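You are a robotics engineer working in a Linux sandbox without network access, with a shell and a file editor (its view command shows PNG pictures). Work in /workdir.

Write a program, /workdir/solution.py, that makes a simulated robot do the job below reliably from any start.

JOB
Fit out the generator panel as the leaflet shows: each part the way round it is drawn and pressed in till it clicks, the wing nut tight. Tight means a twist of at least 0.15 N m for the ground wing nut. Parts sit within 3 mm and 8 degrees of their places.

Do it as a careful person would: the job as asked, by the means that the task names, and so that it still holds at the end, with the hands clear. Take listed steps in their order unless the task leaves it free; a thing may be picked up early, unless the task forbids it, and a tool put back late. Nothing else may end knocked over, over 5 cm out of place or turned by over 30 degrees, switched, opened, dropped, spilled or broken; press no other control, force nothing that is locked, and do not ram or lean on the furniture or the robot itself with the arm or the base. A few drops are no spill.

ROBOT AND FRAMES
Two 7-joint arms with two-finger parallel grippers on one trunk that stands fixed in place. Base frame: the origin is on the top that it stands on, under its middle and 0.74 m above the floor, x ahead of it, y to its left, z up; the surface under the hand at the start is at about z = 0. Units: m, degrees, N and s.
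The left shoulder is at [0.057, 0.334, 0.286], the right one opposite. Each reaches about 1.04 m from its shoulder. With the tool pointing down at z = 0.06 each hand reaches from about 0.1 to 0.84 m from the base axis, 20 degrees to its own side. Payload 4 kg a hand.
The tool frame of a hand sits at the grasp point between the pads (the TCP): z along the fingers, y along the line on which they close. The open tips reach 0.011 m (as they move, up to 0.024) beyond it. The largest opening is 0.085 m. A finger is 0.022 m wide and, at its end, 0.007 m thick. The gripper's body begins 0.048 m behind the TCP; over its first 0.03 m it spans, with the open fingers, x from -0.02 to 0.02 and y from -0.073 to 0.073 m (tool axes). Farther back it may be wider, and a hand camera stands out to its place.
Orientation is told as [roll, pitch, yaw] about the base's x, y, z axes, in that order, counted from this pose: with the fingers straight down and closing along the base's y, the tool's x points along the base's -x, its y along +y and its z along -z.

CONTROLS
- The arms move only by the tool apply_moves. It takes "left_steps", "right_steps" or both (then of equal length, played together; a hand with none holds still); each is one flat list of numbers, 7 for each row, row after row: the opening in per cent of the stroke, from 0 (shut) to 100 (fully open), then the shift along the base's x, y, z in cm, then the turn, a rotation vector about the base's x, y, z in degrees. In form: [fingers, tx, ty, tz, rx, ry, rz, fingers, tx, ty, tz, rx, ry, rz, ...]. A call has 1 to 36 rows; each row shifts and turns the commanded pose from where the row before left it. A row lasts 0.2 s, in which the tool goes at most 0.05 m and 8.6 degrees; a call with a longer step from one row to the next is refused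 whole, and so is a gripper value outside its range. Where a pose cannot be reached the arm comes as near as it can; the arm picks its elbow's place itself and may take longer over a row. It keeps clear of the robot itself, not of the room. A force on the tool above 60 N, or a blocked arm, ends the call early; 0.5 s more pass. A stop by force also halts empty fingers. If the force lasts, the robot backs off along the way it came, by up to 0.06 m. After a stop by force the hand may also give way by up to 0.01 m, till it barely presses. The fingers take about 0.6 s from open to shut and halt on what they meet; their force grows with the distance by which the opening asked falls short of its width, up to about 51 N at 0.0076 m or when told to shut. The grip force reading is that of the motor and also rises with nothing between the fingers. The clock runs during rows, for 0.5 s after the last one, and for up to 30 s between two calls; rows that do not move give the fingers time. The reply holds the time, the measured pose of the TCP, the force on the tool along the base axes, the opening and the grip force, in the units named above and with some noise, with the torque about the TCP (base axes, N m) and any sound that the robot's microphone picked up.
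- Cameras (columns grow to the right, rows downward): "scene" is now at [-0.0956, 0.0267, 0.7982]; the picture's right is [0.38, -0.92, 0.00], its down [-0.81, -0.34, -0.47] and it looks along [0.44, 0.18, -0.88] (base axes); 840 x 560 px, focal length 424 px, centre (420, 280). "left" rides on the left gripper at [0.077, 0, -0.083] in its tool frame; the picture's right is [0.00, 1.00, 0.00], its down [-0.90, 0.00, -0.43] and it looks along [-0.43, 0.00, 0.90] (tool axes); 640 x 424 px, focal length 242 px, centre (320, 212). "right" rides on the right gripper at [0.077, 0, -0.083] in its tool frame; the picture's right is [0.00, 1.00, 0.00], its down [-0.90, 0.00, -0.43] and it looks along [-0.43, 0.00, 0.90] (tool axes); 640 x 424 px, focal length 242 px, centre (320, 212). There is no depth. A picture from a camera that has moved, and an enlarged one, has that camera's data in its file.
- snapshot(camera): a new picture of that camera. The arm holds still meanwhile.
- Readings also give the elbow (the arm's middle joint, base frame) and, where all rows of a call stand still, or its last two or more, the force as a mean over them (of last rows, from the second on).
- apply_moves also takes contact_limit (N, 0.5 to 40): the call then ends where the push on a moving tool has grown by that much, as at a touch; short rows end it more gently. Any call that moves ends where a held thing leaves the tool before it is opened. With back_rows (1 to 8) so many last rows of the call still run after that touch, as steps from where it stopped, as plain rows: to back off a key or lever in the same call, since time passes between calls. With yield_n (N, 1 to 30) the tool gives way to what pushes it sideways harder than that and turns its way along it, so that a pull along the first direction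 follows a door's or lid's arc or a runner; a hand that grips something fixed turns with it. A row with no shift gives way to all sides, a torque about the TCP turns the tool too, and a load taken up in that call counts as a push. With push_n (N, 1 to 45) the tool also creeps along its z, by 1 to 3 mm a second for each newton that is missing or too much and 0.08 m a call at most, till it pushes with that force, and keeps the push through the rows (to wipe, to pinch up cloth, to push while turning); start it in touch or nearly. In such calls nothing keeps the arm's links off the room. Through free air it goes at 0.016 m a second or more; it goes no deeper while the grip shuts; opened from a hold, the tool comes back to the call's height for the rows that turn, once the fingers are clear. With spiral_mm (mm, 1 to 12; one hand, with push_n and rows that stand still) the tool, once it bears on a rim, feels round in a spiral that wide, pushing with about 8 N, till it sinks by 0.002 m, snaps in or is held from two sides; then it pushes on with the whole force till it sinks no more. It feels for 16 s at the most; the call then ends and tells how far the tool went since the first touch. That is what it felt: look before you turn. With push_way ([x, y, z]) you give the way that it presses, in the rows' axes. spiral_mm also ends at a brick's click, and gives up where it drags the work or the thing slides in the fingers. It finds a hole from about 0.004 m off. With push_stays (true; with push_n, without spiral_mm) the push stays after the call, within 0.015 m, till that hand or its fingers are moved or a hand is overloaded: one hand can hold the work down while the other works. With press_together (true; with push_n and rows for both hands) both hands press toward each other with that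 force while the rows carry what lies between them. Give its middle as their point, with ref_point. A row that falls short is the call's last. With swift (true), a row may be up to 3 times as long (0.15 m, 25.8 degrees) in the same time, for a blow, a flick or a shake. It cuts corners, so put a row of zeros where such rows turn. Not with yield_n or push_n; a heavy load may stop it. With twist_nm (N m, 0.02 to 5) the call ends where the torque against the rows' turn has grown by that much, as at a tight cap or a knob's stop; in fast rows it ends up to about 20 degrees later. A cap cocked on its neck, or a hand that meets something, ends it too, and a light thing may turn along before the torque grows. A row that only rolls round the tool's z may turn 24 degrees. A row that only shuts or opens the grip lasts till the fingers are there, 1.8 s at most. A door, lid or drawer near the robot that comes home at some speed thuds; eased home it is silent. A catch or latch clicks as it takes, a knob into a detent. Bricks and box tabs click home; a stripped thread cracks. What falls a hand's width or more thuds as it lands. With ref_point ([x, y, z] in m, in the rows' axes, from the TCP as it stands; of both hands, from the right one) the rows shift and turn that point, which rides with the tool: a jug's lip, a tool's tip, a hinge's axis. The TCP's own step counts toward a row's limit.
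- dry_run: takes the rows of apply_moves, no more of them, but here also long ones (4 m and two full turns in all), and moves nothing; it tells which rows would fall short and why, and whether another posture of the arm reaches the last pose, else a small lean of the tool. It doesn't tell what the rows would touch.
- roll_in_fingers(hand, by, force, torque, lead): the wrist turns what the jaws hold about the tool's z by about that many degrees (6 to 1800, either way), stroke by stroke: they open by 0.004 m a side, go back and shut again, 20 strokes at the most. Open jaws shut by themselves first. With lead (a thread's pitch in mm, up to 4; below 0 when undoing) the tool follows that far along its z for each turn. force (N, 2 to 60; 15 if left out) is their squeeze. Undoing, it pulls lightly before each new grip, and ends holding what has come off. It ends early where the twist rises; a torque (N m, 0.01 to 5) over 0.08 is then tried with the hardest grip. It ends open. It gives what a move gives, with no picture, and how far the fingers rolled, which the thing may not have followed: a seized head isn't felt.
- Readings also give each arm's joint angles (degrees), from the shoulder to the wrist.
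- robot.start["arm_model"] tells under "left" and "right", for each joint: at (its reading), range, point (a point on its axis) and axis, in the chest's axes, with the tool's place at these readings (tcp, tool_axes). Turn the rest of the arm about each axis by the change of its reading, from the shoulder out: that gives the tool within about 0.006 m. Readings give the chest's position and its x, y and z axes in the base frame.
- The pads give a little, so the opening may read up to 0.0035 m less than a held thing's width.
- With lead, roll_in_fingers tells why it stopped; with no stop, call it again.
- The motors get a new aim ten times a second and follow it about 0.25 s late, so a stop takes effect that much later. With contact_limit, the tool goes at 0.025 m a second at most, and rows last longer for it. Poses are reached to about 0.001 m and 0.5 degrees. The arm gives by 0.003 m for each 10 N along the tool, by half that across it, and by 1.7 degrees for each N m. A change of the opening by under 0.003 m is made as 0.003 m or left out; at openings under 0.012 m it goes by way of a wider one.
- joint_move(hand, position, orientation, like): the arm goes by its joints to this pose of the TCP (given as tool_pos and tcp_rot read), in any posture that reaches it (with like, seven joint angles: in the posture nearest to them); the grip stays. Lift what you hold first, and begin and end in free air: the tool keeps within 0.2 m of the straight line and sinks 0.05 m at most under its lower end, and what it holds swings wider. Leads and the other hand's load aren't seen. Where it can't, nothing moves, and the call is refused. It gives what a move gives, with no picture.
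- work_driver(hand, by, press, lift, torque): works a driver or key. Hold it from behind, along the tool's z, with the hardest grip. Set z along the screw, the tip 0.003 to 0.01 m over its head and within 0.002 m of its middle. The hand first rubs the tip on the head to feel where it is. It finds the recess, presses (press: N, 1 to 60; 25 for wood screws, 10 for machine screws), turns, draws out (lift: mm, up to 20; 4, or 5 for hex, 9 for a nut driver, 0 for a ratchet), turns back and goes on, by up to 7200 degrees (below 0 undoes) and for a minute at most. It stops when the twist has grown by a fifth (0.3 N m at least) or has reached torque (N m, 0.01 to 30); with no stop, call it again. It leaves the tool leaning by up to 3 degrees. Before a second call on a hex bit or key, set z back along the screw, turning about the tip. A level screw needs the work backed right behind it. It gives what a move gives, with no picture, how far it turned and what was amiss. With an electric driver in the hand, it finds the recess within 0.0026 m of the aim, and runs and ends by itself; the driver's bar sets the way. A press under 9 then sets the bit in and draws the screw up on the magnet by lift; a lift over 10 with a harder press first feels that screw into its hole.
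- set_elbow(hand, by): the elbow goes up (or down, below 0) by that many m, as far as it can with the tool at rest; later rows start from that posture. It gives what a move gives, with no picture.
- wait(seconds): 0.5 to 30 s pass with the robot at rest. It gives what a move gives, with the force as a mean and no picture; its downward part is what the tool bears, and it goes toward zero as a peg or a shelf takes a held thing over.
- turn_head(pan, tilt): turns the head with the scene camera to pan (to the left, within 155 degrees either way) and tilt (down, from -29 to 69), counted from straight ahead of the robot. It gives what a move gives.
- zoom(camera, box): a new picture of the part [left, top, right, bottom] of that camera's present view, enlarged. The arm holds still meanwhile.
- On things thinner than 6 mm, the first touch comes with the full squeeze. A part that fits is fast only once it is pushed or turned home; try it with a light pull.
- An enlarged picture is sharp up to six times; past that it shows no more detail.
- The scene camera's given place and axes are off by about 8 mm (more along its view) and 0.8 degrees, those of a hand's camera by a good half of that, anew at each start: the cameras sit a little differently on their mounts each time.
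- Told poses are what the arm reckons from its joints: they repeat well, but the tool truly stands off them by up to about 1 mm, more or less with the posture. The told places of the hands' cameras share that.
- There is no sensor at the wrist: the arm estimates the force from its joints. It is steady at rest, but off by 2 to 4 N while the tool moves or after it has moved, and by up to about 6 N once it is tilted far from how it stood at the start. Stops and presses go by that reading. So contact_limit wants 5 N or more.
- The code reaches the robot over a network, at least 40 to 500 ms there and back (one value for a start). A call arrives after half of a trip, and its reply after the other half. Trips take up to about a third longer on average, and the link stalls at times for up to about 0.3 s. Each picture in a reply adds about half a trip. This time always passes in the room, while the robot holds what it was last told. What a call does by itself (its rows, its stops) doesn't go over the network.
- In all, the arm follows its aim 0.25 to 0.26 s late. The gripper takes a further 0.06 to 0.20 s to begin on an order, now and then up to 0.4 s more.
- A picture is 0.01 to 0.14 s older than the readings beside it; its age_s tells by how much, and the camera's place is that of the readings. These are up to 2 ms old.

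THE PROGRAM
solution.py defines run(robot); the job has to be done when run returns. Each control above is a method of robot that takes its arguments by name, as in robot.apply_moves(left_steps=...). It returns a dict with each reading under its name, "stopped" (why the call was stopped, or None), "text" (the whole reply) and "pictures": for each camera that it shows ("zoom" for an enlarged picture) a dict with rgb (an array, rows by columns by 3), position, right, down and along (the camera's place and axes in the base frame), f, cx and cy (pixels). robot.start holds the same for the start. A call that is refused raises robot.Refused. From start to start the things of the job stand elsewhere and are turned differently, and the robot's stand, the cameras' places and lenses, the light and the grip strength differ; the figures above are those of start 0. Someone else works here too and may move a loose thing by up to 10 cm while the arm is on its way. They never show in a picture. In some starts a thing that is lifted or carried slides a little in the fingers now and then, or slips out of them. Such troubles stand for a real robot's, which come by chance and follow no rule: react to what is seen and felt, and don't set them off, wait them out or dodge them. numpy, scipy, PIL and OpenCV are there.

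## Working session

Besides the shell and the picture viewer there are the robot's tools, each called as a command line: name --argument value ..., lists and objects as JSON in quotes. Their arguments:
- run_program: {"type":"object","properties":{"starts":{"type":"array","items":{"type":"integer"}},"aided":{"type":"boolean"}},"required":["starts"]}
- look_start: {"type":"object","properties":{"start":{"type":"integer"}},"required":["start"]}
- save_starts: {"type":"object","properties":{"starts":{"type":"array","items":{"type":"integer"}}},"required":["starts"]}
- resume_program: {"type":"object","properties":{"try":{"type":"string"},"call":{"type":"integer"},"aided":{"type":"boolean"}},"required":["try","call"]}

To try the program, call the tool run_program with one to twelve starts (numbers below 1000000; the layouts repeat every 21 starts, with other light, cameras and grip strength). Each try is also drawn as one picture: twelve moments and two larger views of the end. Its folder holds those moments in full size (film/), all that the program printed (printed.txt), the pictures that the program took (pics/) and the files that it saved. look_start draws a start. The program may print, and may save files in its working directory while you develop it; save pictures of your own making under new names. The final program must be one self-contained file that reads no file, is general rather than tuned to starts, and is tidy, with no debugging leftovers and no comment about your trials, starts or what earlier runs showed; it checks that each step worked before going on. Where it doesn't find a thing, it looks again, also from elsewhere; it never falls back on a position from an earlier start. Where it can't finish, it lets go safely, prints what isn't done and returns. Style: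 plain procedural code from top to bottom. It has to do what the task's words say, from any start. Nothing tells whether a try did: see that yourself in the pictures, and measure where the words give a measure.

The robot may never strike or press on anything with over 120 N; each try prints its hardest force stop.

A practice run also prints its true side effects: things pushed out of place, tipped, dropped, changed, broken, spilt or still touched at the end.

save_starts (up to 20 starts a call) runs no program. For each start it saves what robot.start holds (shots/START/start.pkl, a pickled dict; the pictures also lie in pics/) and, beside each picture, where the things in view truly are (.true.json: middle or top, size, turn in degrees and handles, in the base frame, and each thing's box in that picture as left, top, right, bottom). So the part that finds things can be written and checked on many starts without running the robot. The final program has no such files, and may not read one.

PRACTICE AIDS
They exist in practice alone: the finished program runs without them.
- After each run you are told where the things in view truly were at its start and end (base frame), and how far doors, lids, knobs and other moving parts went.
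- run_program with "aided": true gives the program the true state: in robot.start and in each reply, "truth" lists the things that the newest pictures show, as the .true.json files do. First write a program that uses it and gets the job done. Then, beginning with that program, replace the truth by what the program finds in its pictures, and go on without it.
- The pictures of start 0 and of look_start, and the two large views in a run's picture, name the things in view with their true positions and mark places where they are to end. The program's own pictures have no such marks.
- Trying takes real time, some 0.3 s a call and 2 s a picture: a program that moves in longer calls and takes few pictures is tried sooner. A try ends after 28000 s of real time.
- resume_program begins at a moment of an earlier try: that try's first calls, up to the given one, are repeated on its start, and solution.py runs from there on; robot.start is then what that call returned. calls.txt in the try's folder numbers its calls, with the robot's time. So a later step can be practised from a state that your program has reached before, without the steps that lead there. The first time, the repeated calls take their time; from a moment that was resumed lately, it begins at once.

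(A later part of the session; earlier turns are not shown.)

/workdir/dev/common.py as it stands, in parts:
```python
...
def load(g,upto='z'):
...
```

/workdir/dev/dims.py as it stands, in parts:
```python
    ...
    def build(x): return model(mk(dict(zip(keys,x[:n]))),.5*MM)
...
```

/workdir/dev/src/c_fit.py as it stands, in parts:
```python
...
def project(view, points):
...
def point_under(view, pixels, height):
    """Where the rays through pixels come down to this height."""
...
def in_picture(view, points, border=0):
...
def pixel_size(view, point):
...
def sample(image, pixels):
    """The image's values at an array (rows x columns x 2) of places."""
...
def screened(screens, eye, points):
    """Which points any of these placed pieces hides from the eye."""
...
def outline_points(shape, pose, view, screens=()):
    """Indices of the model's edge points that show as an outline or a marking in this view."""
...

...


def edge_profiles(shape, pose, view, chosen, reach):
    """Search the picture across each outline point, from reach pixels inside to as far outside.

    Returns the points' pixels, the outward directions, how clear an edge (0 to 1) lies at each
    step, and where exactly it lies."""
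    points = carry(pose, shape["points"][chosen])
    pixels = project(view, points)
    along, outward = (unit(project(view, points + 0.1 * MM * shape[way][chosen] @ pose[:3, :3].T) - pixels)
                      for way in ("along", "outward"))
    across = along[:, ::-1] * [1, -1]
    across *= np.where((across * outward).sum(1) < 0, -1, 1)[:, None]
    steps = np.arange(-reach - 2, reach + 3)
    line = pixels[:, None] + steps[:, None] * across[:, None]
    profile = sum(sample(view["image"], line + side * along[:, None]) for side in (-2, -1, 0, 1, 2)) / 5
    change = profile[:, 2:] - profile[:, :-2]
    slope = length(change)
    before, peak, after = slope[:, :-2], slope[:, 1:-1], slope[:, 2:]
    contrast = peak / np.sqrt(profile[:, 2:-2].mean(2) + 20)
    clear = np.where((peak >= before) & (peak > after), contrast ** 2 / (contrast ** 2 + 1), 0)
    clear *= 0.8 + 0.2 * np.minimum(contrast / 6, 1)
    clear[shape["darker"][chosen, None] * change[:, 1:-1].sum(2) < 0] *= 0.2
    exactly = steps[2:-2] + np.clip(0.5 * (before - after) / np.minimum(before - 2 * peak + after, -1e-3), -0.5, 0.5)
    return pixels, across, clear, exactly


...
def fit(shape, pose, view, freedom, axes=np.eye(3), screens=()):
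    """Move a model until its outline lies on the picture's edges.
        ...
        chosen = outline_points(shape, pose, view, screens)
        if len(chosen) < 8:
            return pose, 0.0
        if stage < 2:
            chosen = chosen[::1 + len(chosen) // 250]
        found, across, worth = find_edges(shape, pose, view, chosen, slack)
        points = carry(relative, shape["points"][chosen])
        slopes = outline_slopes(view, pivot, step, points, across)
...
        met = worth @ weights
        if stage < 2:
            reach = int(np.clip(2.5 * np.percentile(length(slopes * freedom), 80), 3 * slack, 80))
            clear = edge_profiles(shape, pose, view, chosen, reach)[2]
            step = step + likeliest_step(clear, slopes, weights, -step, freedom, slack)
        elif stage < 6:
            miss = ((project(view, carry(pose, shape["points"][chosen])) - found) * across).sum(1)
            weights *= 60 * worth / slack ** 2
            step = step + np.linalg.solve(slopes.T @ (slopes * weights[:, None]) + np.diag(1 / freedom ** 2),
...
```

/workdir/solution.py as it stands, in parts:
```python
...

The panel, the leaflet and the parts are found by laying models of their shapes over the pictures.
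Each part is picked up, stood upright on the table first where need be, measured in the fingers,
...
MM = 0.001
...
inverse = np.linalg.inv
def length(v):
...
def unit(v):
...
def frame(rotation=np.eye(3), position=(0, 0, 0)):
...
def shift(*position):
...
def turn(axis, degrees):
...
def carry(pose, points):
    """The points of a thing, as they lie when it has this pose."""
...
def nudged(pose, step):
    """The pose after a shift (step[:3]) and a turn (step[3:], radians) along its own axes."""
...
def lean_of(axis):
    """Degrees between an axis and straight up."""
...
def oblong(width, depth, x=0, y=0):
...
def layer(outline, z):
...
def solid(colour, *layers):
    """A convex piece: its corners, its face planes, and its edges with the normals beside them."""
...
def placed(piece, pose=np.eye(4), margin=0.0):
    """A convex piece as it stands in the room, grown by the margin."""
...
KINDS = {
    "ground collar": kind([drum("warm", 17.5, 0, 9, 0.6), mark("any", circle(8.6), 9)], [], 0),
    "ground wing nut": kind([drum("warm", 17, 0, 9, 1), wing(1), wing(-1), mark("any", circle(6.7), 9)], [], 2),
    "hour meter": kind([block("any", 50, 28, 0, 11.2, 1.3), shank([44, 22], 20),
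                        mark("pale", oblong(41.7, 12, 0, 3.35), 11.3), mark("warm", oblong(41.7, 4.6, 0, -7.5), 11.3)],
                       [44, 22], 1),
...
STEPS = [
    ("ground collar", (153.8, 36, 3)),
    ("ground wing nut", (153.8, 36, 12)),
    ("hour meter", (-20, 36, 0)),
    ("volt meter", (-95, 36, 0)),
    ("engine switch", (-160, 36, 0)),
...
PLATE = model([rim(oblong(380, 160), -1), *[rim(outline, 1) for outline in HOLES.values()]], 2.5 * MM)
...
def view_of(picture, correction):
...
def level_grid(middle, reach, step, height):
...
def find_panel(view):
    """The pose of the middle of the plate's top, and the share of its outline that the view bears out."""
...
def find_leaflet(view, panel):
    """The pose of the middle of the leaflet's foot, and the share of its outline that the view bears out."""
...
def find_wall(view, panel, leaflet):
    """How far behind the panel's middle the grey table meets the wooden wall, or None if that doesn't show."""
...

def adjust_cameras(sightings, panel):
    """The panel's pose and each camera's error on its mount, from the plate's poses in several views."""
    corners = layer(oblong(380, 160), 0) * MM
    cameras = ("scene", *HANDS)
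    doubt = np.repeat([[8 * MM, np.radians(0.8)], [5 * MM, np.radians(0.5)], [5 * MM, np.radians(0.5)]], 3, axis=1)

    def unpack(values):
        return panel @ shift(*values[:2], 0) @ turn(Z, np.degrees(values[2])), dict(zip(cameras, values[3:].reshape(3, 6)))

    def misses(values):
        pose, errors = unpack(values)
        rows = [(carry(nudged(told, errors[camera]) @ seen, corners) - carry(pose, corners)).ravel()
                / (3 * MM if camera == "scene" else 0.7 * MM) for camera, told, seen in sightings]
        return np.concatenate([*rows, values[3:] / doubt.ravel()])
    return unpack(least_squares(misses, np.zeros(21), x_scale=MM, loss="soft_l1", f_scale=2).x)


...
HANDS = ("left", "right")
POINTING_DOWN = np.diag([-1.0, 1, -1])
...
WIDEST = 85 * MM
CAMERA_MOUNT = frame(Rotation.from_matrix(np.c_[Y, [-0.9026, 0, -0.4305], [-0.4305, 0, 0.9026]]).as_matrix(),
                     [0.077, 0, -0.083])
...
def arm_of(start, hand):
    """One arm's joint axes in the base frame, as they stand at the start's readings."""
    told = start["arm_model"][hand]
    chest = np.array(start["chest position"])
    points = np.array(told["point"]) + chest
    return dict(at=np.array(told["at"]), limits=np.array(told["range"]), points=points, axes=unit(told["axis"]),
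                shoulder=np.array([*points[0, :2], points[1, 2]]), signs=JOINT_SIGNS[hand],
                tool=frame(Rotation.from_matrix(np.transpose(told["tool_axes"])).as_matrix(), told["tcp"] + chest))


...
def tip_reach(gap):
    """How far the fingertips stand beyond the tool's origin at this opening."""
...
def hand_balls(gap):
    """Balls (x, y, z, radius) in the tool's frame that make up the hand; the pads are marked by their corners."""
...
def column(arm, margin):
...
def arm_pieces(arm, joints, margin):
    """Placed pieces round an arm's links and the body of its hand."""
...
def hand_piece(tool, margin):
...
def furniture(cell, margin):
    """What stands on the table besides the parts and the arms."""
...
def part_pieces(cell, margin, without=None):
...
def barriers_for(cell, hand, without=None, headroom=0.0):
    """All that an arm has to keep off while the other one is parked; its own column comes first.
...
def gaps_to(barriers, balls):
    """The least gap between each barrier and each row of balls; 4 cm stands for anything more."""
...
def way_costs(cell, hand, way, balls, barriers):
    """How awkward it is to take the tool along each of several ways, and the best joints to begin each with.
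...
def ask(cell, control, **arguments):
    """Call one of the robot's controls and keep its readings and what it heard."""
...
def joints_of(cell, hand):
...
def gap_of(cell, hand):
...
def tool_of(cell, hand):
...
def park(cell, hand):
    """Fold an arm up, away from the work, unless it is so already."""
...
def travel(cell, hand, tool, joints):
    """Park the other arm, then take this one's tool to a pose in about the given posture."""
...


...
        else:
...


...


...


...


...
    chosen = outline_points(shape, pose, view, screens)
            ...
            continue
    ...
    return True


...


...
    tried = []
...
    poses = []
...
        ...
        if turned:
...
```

```bash
cd /workdir; python3 - <<'EOF'
s=open('dev/src/c_fit.py').read()
s=s.replace('''def edge_profiles(''','''def seen_spans(shape, pose, view, chosen):
    """The length of outline that each of these points stands for, as foreshortened in the view."""
    sight = unit(carry(inverse(pose), view["pose"][:3, 3]) - shape["points"][chosen])
    return shape["span"][chosen] * length(np.cross(sight, shape["along"][chosen]))


def edge_profiles(''')
s=s.replace('''        weights = shape["span"][chosen] / shape["span"][chosen].sum()
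''','''        weights = seen_spans(shape, pose, view, chosen)
        weights /= weights.sum()
''')
open('dev/src/c_fit.py','w').write(s)
EOF
cat > dev/src/g_see.py <<'EOF'


# ---------------------------------------------------------------- finding the parts

def look(cell, camera, points=None):
    """A new view from a camera, enlarged round the points if any are given."""
    errors = cell["errors"][camera]
    if points is None:
        cell["wide"][camera] = view_of(ask(cell, "snapshot", camera=camera)["pictures"][camera], errors)
        return cell["wide"][camera]
    wide = cell["wide"][camera]
    told = wide["told"] if camera == "scene" else tool_of(cell, camera) @ CAMERA_MOUNT
    size = np.array(wide["image"].shape[1::-1])
    pixels = np.clip(project(dict(wide, pose=nudged(told, errors)), points), 0, size)
    half = size / 2 * np.clip((np.ptp(pixels, axis=0) / size).max(), 1 / 6, 0.95)
    middle = np.clip((pixels.min(0) + pixels.max(0)) / 2, half, size - half)
    box = np.round([*(middle - half), *(middle + half)]).astype(int).tolist()
    return view_of(ask(cell, "zoom", camera=camera, box=box)["pictures"]["zoom"], errors)


def around(point, reach):
    return point + reach * np.vstack([np.eye(3), -np.eye(3)])


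def finger_pieces(tool, gap, margin):
    inner, tip = gap / 2 / MM, tip_reach(gap) / MM
    pieces = [solid("dark", *[layer(oblong(40, 80), z) for z in (-47, -95)])]
    for side in (1, -1):
        pieces += [solid("dark", *[layer(oblong(22, 7, 0, side * (inner + 3.5)), z) for z in (tip, tip - 38)]),
                   solid("dark", *[layer(oblong(16, 7, 0, side * (inner + 10.5)), z) for z in (tip - 6, tip - 38)]),
                   solid("dark", layer(oblong(28, 32, 0, side * (inner + 16)), tip - 38),
                         layer(oblong(39, 60, 0, side * 45), -75))]
    return [placed(piece, tool, margin) for piece in pieces]


def screens_for(cell, camera, margin, without=None):
    """All that is known to stand in a camera's view."""
    screens = [*furniture(cell, margin / 2), *part_pieces(cell, margin, without)]
    for hand, arm in cell["arms"].items():
        links = arm_pieces(arm, joints_of(cell, hand), 2 * margin)
        screens += [column(arm, margin), *links[:2]]
        if hand == camera:
            screens += finger_pieces(tool_of(cell, hand), gap_of(cell, hand), margin / 2)
        else:
            screens += [links[2], hand_piece(tool_of(cell, hand), 2 * margin)]
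    eye = cell["wide"]["scene"]["pose"][:3, 3] if camera == "scene" else (tool_of(cell, camera) @ CAMERA_MOUNT)[:3, 3]
    return [screen for screen in screens if (screen["planes"] @ [*eye, 1]).max() > 0.01]


def on_work_top(cell, points):
    """Which points lie over the stretch of table on which parts are looked for."""
    x, y = np.moveaxis(carry(inverse(cell["panel"]), points)[..., :2], -1, 0)
    return (np.abs(x) < 0.68) & (y > -0.37) & (y < cell["wall"] - np.where(np.abs(x) < 0.52, 0.04, 0.2))


def gradients(image):
    """The picture's slopes to the right and downward, evened out between its light and dark places."""
    scale = 4 * np.sqrt(image.mean(2, keepdims=True) + 20)
    return [cv2.Sobel(image, cv2.CV_32F, *order) / scale for order in ((1, 0), (0, 1))]


def strange_places(cell, view, screens):
    """Places on the table that show edges all round which belong to nothing known, the plainest first."""
    right, down = gradients(view["image"])
    terms = np.stack([(right * right).sum(2), (down * down).sum(2), (right * down).sum(2)], -1)
    power = terms[..., 0] + terms[..., 1]
    rows, columns = np.nonzero(power > 1.5)
    points = point_under(view, np.c_[columns, rows] + 0.5, 12 * MM)
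    keep = on_work_top(cell, points) & (pixel_size(view, points) < 3.5 * MM)
    keep[keep] = ~screened(screens, view["pose"][:3, 3], point_under(view, np.c_[columns, rows][keep] + 0.5, 0))
    terms = (terms / (power[..., None] + 6))[rows[keep], columns[keep]] * pixel_size(view, points[keep])[:, None] / 3
    step = 4 * MM
    grid = level_grid(cell["panel"][:3, 3], 0.9, step, 12 * MM)
    sums = np.zeros(grid.shape)
    np.add.at(sums, tuple(np.round((points[keep] - grid[0, 0])[:, 1::-1] / step).astype(int).T), terms)
    xx, yy, xy = np.moveaxis(cv2.GaussianBlur(sums, (0, 0), 4) * 2 * np.pi * 4 ** 2, -1, 0)
    all_round = (xx + yy) / 2 - np.hypot((xx - yy) / 2, xy)
    peaks = (all_round > 9 * MM) & (all_round == ndimage.maximum_filter(all_round, 9))
    return grid[peaks][np.argsort(-all_round[peaks])]


def colours_agree(shape, pose, view, screens):
    """Whether each piece that shows has its own colour just inside its outline."""
    chosen = outline_points(shape, pose, view, screens)
    pixels, across = edge_profiles(shape, pose, view, chosen, 1)[:2]
    inward = 1.2 * MM / pixel_size(view, pose[:3, 3])
    inside = sample(view["image"], (pixels - inward * across)[None])[0] + 8
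    ground = view["image"][::4, ::4].reshape(-1, 3) + 8
    greyest = np.ptp(ground, axis=1) / ground.max(1) < 0.25
    grey = np.median(ground[greyest], axis=0) if greyest.mean() > 0.1 else np.full(3, ground.mean())
    for index, piece in enumerate(shape["pieces"]):
        own = shape["owner"][chosen] == index
        if shape["span"][chosen][own].sum() < 25 * MM:
            continue
        red, green, blue = np.percentile(inside[own] / grey, 70 if piece["colour"] == "pale" else 50, axis=0)
        if not {"warm": red > 1.6 * blue, "green": green > 1.25 * max(red, blue), "blue": blue > 1.4 * red,
                "dark": green < 0.8 and max(red, green, blue) < 2 * min(red, green, blue),
                "pale": min(red, blue) > 0.6, "any": True}[piece["colour"]]:
            return False
    return True


def settle(shape, pose, view, screens, doubt):
    """Fit a part that rests on a level top, from a pose that is up to `doubt` mm off."""
    spin = 0 if shape["alike"] == 0 and lean_of(pose[:3, 2]) % 179 < 1 else 2 + doubt
    return fit(shape, pose, view, [doubt, doubt, 0.4, 0, 0, spin], screens=screens)


def recognise(view, place, names, screens, floor=0.0):
    """Which kind of part lies near this place, and how: its name and pose, or None."""
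    scale = min(pixel_size(view, place) / MM, 1)
    right, down = gradients(cv2.resize(view["image"], None, fx=scale, fy=scale, interpolation=cv2.INTER_AREA))
    total, reach = (right ** 2 + down ** 2).sum(2) + 1e-6, 22
    maps = []
    for angle in np.arange(12) * np.pi / 12:
        power = ((right * np.float32(np.cos(angle)) + down * np.float32(np.sin(angle))) ** 2).sum(2)
        clear = cv2.dilate(power / (power + 3) * (power / total) ** 6, np.ones((3, 3)))
        maps.append(np.pad(cv2.GaussianBlur(clear, (0, 0), 0.8) - 0.45, reach))
    windows = np.lib.stride_tricks.sliding_window_view(np.array(maps), (2 * reach + 1,) * 2, axis=(1, 2))
    guesses = []
    for name in names:
        shape = KINDS[name]
        for rest in shape["rests"]:
            alike = shape["alike"] if lean_of(rest[:3, 2]) % 179 < 1 else 1
            matches = []
            for yaw in np.arange(0, 360 / alike, 10) if alike else [0]:
                pose = turn(Z, yaw) @ rest
                pose[:3, 3] += [*(place - carry(pose, shape["middle"]))[:2], floor]
                chosen = outline_points(shape, pose, view)[::2]
                points = carry(pose, shape["points"][chosen])
                pixels = project(view, points)
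                along = project(view, points + 0.1 * MM * shape["along"][chosen] @ pose[:3, :3].T) - pixels
                bins = np.round(np.arctan2(along[:, 0], -along[:, 1]) * 12 / np.pi).astype(int) % 12
                columns, rows = (pixels * scale).astype(int).T
                match = np.tensordot(np.float32(seen_spans(shape, pose, view, chosen)), windows[bins, rows, columns], 1)
                offset = (np.array(np.unravel_index(match.argmax(), match.shape))[::-1] - reach) / scale
                middle = carry(pose, shape["middle"])
                moved = point_under(view, project(view, middle) + offset, middle[2]) - middle
                matches.append((match.max(), name, shift(*moved) @ pose))
            guesses += sorted(matches, key=lambda guess: -guess[0])[:2]
    best, found = 0, None
    for _, name, pose in sorted(guesses, key=lambda guess: -guess[0])[:14]:
        pose, met = settle(KINDS[name], pose, view, screens, 1.5)
        shown = seen_spans(KINDS[name], pose, view, outline_points(KINDS[name], pose, view, screens)).sum()
        whole = seen_spans(KINDS[name], pose, view, outline_points(KINDS[name], pose, view)).sum()
        worth = shown * (met - 0.5)
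        if worth > best and met > 0.62 and shown > 0.6 * whole and colours_agree(KINDS[name], pose, view, screens):
            best, found = worth, (name, pose)
    return found


def middle_of(part):
    return carry(part["pose"], KINDS[part["name"]]["middle"])


def loose_parts(cell, name=None):
    return [part for part in cell["parts"] if part["state"] == "loose" and name in (None, part["name"])]


def missing_names(cell):
    """The kinds of which fewer are known than the leaflet lists."""
    return [name for name in KINDS
            if sum(part["name"] == name for part in cell["parts"]) < sum(step[0] == name for step in STEPS)]


def forget(cell, part):
    cell["last seen"][part["name"]] = middle_of(part)
    cell["parts"] = [other for other in cell["parts"] if other is not part]


def scan(cell, camera, view, near=None):
    """Look closely at whatever this view shows that is not accounted for, and note the parts among it."""
    tried = []
    for _ in range(24):
        names = {*missing_names(cell), *[part["name"] for part in loose_parts(cell)]}
        margin = (7 if camera == "scene" else 5) * MM
        places = [place for place in strange_places(cell, view, screens_for(cell, camera, margin))
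                  if all(length(place - other) > 0.03 for other in tried + cell["blanks"])
                  and (near is None or length((place - near)[:2]) < 0.16)]
        if not places or (near is None and not missing_names(cell)):
            return
        tried.append(places[0])
        found = recognise(look(cell, camera, around(places[0], 0.055)), places[0], sorted(names),
                          screens_for(cell, camera, 1 * MM))
        if found is None:
            continue
        part = dict(name=found[0], pose=found[1], state="loose")
        alike = sorted(loose_parts(cell, found[0]), key=lambda other: length(middle_of(other) - middle_of(part)))
        if alike and (found[0] not in missing_names(cell) or length(middle_of(alike[0]) - middle_of(part)) < 0.02):
            forget(cell, alike[0])
        cell["parts"].append(part)


def lookouts(target, distances):
    """Tool poses from which the hand's camera has the target a little above the middle of its picture."""
    poses = []
    for lean, bearings in ((0, [0]), (20, range(0, 360, 45)), (40, range(0, 360, 45))):
        for bearing, yaw, distance in itertools.product(bearings, range(0, 360, 45), distances):
            tool = turn(Z, bearing) @ turn(Y, lean) @ turn(Z, yaw) @ frame(POINTING_DOWN)
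            sight = carry(CAMERA_MOUNT, unit([0, -0.3, 1]) * distance)
            poses.append(shift(*(target - carry(tool, sight))) @ tool)
    return np.array(poses)


def go_and_look_at(cell, target, hands, distances, extra_cost=None):
    """Bring a hand's camera to where it has a clear view of the target.  Returns that hand, or None."""
    tools = lookouts(target, distances)
    eyes = (tools @ CAMERA_MOUNT)[:, :3, 3]
    standing = [*furniture(cell, 1 * MM), *[column(arm, 15 * MM) for arm in cell["arms"].values()]]
    blocked = np.array([screened(standing, eye, target[None] + [0, 0, 5 * MM])[0] for eye in eyes])
    options = []
    for hand in hands:
        costs, joints = way_costs(cell, hand, [tools], hand_balls(WIDEST) + [0, 0, 0, 0.02],
                                  barriers_for(cell, hand, headroom=70 * MM))
        costs += np.where(blocked, np.inf, lean_of(unit(eyes - target)) / 25 + 5 * length(eyes - target))
        costs += np.abs(joints - joints_of(cell, hand)).max(1) / 150 + (extra_cost(tools) if extra_cost else 0)
        options += [(costs[k], hand, tools[k], joints[k]) for k in np.argsort(costs)[:3] if np.isfinite(costs[k])]
    for _, hand, tool, joints in sorted(options, key=lambda option: option[0]):
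        if travel(cell, hand, tool, joints):
            return hand
    return None


def search(cell, names, near):
    """Look over the table, with the head and then with the hands, until none of these kinds is missing."""
    unseen = level_grid(cell["panel"][:3, 3], 0.8, 0.02, 15 * MM).reshape(-1, 3)
    unseen = unseen[on_work_top(cell, unseen)]
    unseen = unseen[gaps_to(screens_for(cell, "scene", 0), np.c_[unseen, np.full(len(unseen), 0.01)][:, None]).min(0) > 0]
    worth = np.exp(-(length((unseen - near)[:, :2]) / 0.3) ** 2)
    for attempt in range(14):
        if not set(names) & set(missing_names(cell)):
            return True
        if attempt == 0:
            camera = "scene"
            for hand in HANDS:
                park(cell, hand)
        else:
            density = np.exp(-(length(unseen[:, None] - unseen) / 0.08) ** 2) @ worth
            target = unseen[(density * np.sqrt(worth)).argmax()]
            worth[length(unseen - target) < 0.04] *= 0.3
            camera = go_and_look_at(cell, target, HANDS, (0.26, 0.34))
            if camera is None:
                continue
        view = look(cell, camera)
        scan(cell, camera, view)
        clear = ~screened(screens_for(cell, camera, 15 * MM), view["pose"][:3, 3], unseen)
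        worth[in_picture(view, unseen, 15) & clear & (pixel_size(view, unseen) < 3 * MM)] *= 0.05
    return not set(names) & set(missing_names(cell))


# ---------------------------------------------------------------- the first look round

def survey_room(cell, view):
    """Note the leaflet and the wall as this view of the head shows them.  Tells whether it shows both."""
    leaflet, met = find_leaflet(view, cell["panel"])
    wall = find_wall(view, cell["panel"], leaflet)
    if met < 0.45 or wall is None:
        return False
    cell.update(leaflet=leaflet, wall=wall)
    return True


def find_work(cell):
    """Find the panel, the leaflet and the wall with the head, turning it if need be."""
    pan = cell["readings"]["head pan, tilt"][0]
    view = cell["wide"]["scene"]
    for turned in (0, -35, 35, -70, 70, -110, 110):
        if turned:
            ask(cell, "turn_head", pan=float(np.clip(pan + turned, -150, 150)), tilt=58)
            view = look(cell, "scene")
        cell["panel"], met = find_panel(view)
        if met > 0.55 and survey_room(cell, view):
            return sight_plate(cell, "scene", view)
    return False


def sight_plate(cell, camera, view):
    """Measure the plate in a view, and improve what is known of it and of the cameras."""
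    pose, met = fit(PLATE, cell["panel"], view, [12, 12, 8, 1, 1, 1.5], screens=screens_for(cell, camera, 2 * MM)[4:])
    if met < 0.55:
        return False
    pose = fit(PLATE, pose, view, [4, 4, 4, 1, 1, 1], screens=screens_for(cell, camera, 2 * MM)[4:])[0]
    cell["sightings"].append((camera, view["told"], inverse(view["pose"]) @ pose))
    panel, cell["errors"] = adjust_cameras(cell["sightings"], cell["panel"])
    cell.update(leaflet=panel @ inverse(cell["panel"]) @ cell["leaflet"], panel=panel)
    return True


def calibrate(cell, hand):
    """Look at the plate with a hand's camera, turned a different way each time.  Tells whether that worked."""
    taken, good = [], 0

    def likeness(tools):
        return sum(6 * np.maximum(tools[:, :3, 0] @ earlier[:3, 0] + 0.3, 0) ** 2 for earlier in taken)
    for _ in range(6):
        if go_and_look_at(cell, cell["panel"][:3, 3], [hand], (0.26, 0.32, 0.42), likeness):
            taken.append(tool_of(cell, hand))
            good += sight_plate(cell, hand, look(cell, hand, carry(cell["panel"], layer(oblong(430, 210), 0) * MM)))
        if good == 3:
            return True
    return good >= 2
EOF
cat > dev/src/z_run.py <<'EOF'


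def run(robot):
    start = robot.start
    cell = dict(robot=robot, readings=dict(start), heard="", arms={hand: arm_of(start, hand) for hand in HANDS},
                openings=dict.fromkeys(HANDS, WIDEST), parked={}, parts=[], blanks=[], sightings=[], doubt=10 * MM,
                errors={camera: np.zeros(6) for camera in start["pictures"]},
                wide={camera: view_of(picture, np.zeros(6)) for camera, picture in start["pictures"].items()})
    cell["last seen"] = {}
    if not (find_work(cell) and all(calibrate(cell, hand) for hand in HANDS)):
        print("Not done: the panel was not found, so nothing is fitted.")
        return
    cell["doubt"] = 1 * MM
    for hand in HANDS:
        park(cell, hand)
    survey_room(cell, look(cell, "scene"))
    search(cell, list(KINDS), cell["panel"][:3, 3])
EOF
cat > dev/debug.py <<'EOF'


# ======== dev-only wrapper
import pickle as _pk, time as _tm, traceback as _tb
np.set_printoptions(precision=3,suppress=True,linewidth=200)
_C={'n':0,'t0':_tm.time()}
def _say(*a): print('[%6.1f]'%_C['cell']['readings']['clock'],*a,flush=True)
def _wrap(name,after=None,before=None):
    f=globals()[name]
    def g(*a,**k):
        if a and isinstance(a[0],dict) and 'robot' in a[0]: _C['cell']=a[0]
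        if before: before(*a,**k)
        t=_tm.process_time();r=f(*a,**k);_C[name]=_C.get(name,0)+_tm.process_time()-t
        if after: after(r,*a,**k)
        return r
    globals()[name]=g
def _state(cell): return {k:({a:b for a,b in v.items() if a not in('pictures','arm_model')} if k=='readings' else {c:dict(w,image=np.zeros(w['image'].shape[:2]+(0,))) for c,w in v.items()} if k=='wide' else v) for k,v in cell.items() if k!='robot'}
def _look(v,cell,camera,points=None):
    _C['n']+=1
    p=cell['readings']['pictures'];p=p.get('zoom') if points is not None else p[camera]
    _pk.dump(dict(view={k:x for k,x in v.items() if k!='image'},jpg=cv2.imencode('.png',np.asarray(p['rgb']))[1],camera=camera,points=points,cell=_state(cell)),open('w%03d.pkl'%_C['n'],'wb'))
def _yaw(T): return round(float(np.degrees(np.arctan2(T[1,0],T[0,0]))),1)
def _desc(name,T):
    m=carry(T,KINDS[name]['middle']);s='%s at %s yaw %s lean %.0f'%(name,(m*1000).round(1),_yaw(T),lean_of(T[:3,2]))
    tr=[t for t in _C['cell']['readings'].get('truth',[]) or [] if isinstance(t,dict) and 'centre' in t]
    if tr:
        t=min(tr,key=lambda t:length(np.array(t['centre'])-m));s+=' | true %s d %s yaw %s tilt %s'%(t['name'],((m-t['centre'])*1000).round(1),t['yaw'],t['tilt'])
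    return s
def _ask(r,cell,control,**k):
    if r.get('stopped') or r.get('heard'): _say('   !',control,str(r.get('stopped'))[:130],r.get('heard'))
_wrap('look',_look);_wrap('ask',_ask)
_wrap('find_work',lambda r,cell:_say('find_work',r,cell['panel'][:3,3],_yaw(cell['panel']),cell.get('wall')))
_wrap('sight_plate',lambda r,cell,camera,view:_say('sight w%03d'%_C['n'],camera,r,(cell['panel'][:2,3]*1000).round(1),_yaw(cell['panel']),(cell['errors'][camera]*1000).round(1)))
_wrap('recognise',lambda r,view,place,*a,**k:_say('recognise w%03d'%_C['n'],(place*1000).round(),_desc(*r) if r else None))
_wrap('swing',lambda r,cell,hand,goal:_say('   swing',hand,r,goal.round(),'dq',np.abs(joints_of(cell,hand)-goal).max().round()))
_wrap('find_route',lambda r,*a:(r is None or len(r)>1) and _say('   route',None if r is None else len(r)))
_wrap('search',lambda r,cell,names,near:_say('search',r,missing_names(cell)))
_wrap('way_costs');_wrap('fit')
#MORE
_run=run
def run(robot):
    for n in ('joint_move','apply_moves'):
        def h(f=getattr(robot,n),n=n,**k):
            try: return f(**k)
            except robot.Refused as e: _say('   REFUSED',n,e);raise
        try: setattr(robot,n,h)
        except Exception as e: print('nowrap',e)
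    try: _run(robot)
    except Exception: _tb.print_exc(file=__import__('sys').stdout)
    _say('END real %.0f'%(_tm.time()-_C['t0']),{k:round(v) for k,v in _C.items() if isinstance(v,float) and k!='t0'})
EOF
cat > dev/build.py <<'EOF'
import sys,glob
s=''.join(open(f).read() for f in sorted(glob.glob('/workdir/dev/src/*.py')))
if 'final' not in sys.argv: s+=open('/workdir/dev/debug.py').read()
open('/workdir/solution.py','w').write(s);compile(s,'solution.py','exec');print(s.count('\n'),'lines')
EOF
python3 dev/build.py
cat > dev/fake.py <<'EOF'
# kinematic stand-in for quick checks of the planning code
from common import *
import time
load(globals())
class Refused(Exception): pass
class Fake:
    Refused=Refused
    def __init__(s,n):
        s.start=pickle.load(open(f'/workdir/shots/{n}/start.pkl','rb'));s.arms={h:arm_of(s.start,h) for h in HANDS};s.t=0;s.q={h:np.array(s.start[h+'_joint angles']) for h in HANDS}
    def joint_move(s,hand,position,orientation,like):
        s.t+=np.abs(np.array(like)-s.q[hand]).max()/30+1;s.q[hand]=np.array(like)
        return {'stopped':None,hand+'_tool_pos':position,hand+'_tcp_rot':orientation,hand+'_joint angles':like,'clock':s.t}
def newcell(n):
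    robot=Fake(n);start=robot.start
    cell = dict(robot=robot, readings=dict(start), heard="", arms={hand: arm_of(start, hand) for hand in HANDS},
                openings=dict.fromkeys(HANDS, WIDEST), parked={}, parts=[], blanks=[], sightings=[], doubt=10 * MM,
                errors={camera: np.zeros(6) for camera in start["pictures"]},
                wide={camera: view_of(picture, np.zeros(6)) for camera, picture in start["pictures"].items()})
    cell["last seen"]={}
    return cell
if __name__=='__main__':
  for n in map(int,sys.argv[1:]):
    cell=newcell(n);t=time.time();print(n,find_work(cell),cell['wall'],round(time.time()-t,1))
    for hand in HANDS:
        taken=[]
        def likeness(tools): return sum(6 * np.maximum(tools[:, :3, 0] @ e[:3, 0] + 0.3, 0) ** 2 for e in taken)
        for k in range(3):
            t=time.time();r=go_and_look_at(cell,cell['panel'][:3,3],[hand],(0.26,0.32,0.42),likeness);T=tool_of(cell,hand);taken.append(T)
            print('  ',r,joints_of(cell,hand).round(),T[:3,3].round(2),np.round(cell['readings'][hand+'_tcp_rot']),round(cell['robot'].t),round(time.time()-t,1))
    print('  ',[park(cell,h) for h in HANDS],{h:q[0] for h,q in cell['parked'].items()},round(cell['robot'].t))
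EOF
python3 dev/fake.py 0 1 5 9 19
```

```text
1230 lines
0 True 0.48000000000000065 1.6
   left [ 15.  15.   0. 111.  -5.  74. -13.] [0.31 0.23 0.22] [  0. -20. 180.] 9 0.3
   left [-59.   7. -78. 124.   8.  55. 111.] [0.31 0.26 0.22] [ 0.  0. 45.] 14 0.3
   left [  53.   24.   22.  104.   -4.   74. -119.] [0.32 0.16 0.2 ] [-14.  14. -92.] 23 0.3
   right [-40.  23. -92. 123.  -7.  28.  50.] [0.28 0.01 0.29] [  0.  40. -90.] 36 0.3
   right [ 72.  43.   0.  60.   0.  77. -72.] [0.24 0.23 0.22] [  0.   0. 180.] 41 0.3
   right [ 65.  47.   0.  51.   0.  82. 115.] [0.32 0.23 0.22] [ 0.  0. -0.] 49 0.3
   [True, True] {'right': np.float64(-10.0), 'left': np.float64(-140.0)} 53
1 True 0.47000000000000064 1.6
   left [33. 35.  0. 74. -0. 71. 57.] [0.51 0.03 0.22] [-0.  0. 90.] 10 0.3
   left [ 39.  34.   0.  76.  -0.  70. -39.] [ 0.47 -0.01  0.22] [  0.   0. 180.] 14 0.3
   left [  40.   42.    0.   62.   -0.   76. -130.] [ 0.51 -0.04  0.22] [  0.   0. -90.] 18 0.3
   right [-27.  25. -22.  93. -33.  72.  19.] [ 0.5  -0.22  0.3 ] [-40.  -0. 180.] 25 0.3
   right [ 32.  38.   0.  68.  -0.  73. 103.] [ 0.54 -0.03  0.22] [ -0.   0. -45.] 29 0.3
   right [  23.   30.   -0.   87.  -22.   57. -102.] [ 0.51 -0.03  0.22] [  0. -20.  90.] 37 0.3
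   [True, True] {'right': np.float64(-50.0), 'left': np.float64(20.0)} 41
5 True 0.46000000000000063 1.7
   None [ -21.   20.   21.   89.   -8.   72. -137.] [0.42 0.59 0.27] [0. 0. 0.] 0 11.8
   None [ -21.   20.   21.   89.   -8.   72. -137.] [0.42 0.59 0.27] [0. 0. 0.] 0 11.8
   None [ -21.   20.   21.   89.   -8.   72. -137.] [0.42 0.59 0.27] [0. 0. 0.] 0 11.6
   right [58. 47. -0. 52. -0. 81. 77.] [0.38 0.2  0.22] [  0.   0. -45.] 8 0.3
   right [ 65.  46.  -0.  55.  -0.  80. -65.] [0.32 0.22 0.22] [ -0.   0. 180.] 14 0.3
   right [  48.   49.   -0.   51.  -20.   79. -135.] [0.4  0.22 0.21] [ 14. -14.  88.] 18 0.3
   [True, False] {'right': np.float64(-110.0), 'left': np.float64(-120.0)} 18
9 True 0.4550000000000006 1.7
   left [-16.  24. -51. 114.   2.  40.  13.] [0.38 0.09 0.2 ] [ 14.  14. 137.] 12 0.3
   left [-11.  28. -43. 105.   1.  44. 107.] [0.44 0.09 0.2 ] [-14.  14.  43.] 16 0.3
   left [  7.  19. -28. 109. -11.  44. -71.] [0.38 0.04 0.21] [  14.  -14. -137.] 23 0.3
   right [ 17.   7.   0.  95. -20.  74.  33.] [ 0.4  -0.12  0.35] [ -14.   14. -137.] 29 0.3
   right [39. 29.  0. 86. -0. 66. 96.] [ 0.44 -0.02  0.22] [  0.   0. -45.] 32 0.3
   right [ 48.  28.   0.  86.  -0.  65. -93.] [0.38 0.03 0.22] [  0.   0. 135.] 39 0.3
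   [True, True] {'right': np.float64(30.0), 'left': np.float64(-60.0)} 43
19 True 0.47000000000000064 1.7
   None [-30.  35. -69.  89.  33.  79. 138.] [0.49 0.24 0.27] [ 0. -0.  0.] 0 12.6
   None [-30.  35. -69.  89.  33.  79. 138.] [0.49 0.24 0.27] [ 0. -0.  0.] 0 12.3
   None [-30.  35. -69.  89.  33.  79. 138.] [0.49 0.24 0.27] [ 0. -0.  0.] 0 12.2
   right [ 54.  27.  20.  90. -10.  65.  58.] [ 0.41 -0.03  0.22] [  0.   0. -90.] 13 0.5
   right [ 72.  29.  38.  91. -19.  67. -30.] [0.38 0.01 0.22] [ -0.   0. 180.] 17 0.3
   right [  66.   35.   32.   80.  -19.   71. -122.] [0.41 0.05 0.22] [-0. -0. 90.] 21 0.3
   [True, False] {'right': np.float64(160.0), 'left': np.float64(-60.0)} 21
```

```bash
cd /workdir; ls; ls dev dev/src; wc -l dev/src/*.py dev/*.py
```

```text
dev
pics
runs
shots
solution.py
start0
tmp
dev:
ba_panel.py
build.py
cal0.py
common.py
debug.py
dims.py
exp1.py
exp2.py
exp3.py
exp4.py
exp5.py
exp_head.py
fake.py
kin_test.py
leaf.py
lib0.py
mont.py
src
t_hand.py
t_leaf.py
t_mast.py
t_room.py
vm.py

dev/src:
a_geometry.py
b_models.py
c_fit.py
d_room.py
e_arms.py
f_plan.py
g_see.py
z_run.py
   143 dev/src/a_geometry.py
   123 dev/src/b_models.py
   156 dev/src/c_fit.py
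    86 dev/src/d_room.py
   113 dev/src/e_arms.py
   241 dev/src/f_plan.py
   301 dev/src/g_see.py
    17 dev/src/z_run.py
    84 dev/ba_panel.py
     4 dev/build.py
    38 dev/cal0.py
    21 dev/common.py
    50 dev/debug.py
    66 dev/dims.py
    34 dev/exp1.py
    42 dev/exp2.py
    41 dev/exp3.py
    21 dev/exp4.py
    37 dev/exp5.py
     7 dev/exp_head.py
    30 dev/fake.py
    20 dev/kin_test.py
    11 dev/leaf.py
    97 dev/lib0.py
    14 dev/mont.py
    15 dev/t_hand.py
    13 dev/t_leaf.py
    11 dev/t_mast.py
    21 dev/t_room.py
     6 dev/vm.py
  1863 total
```

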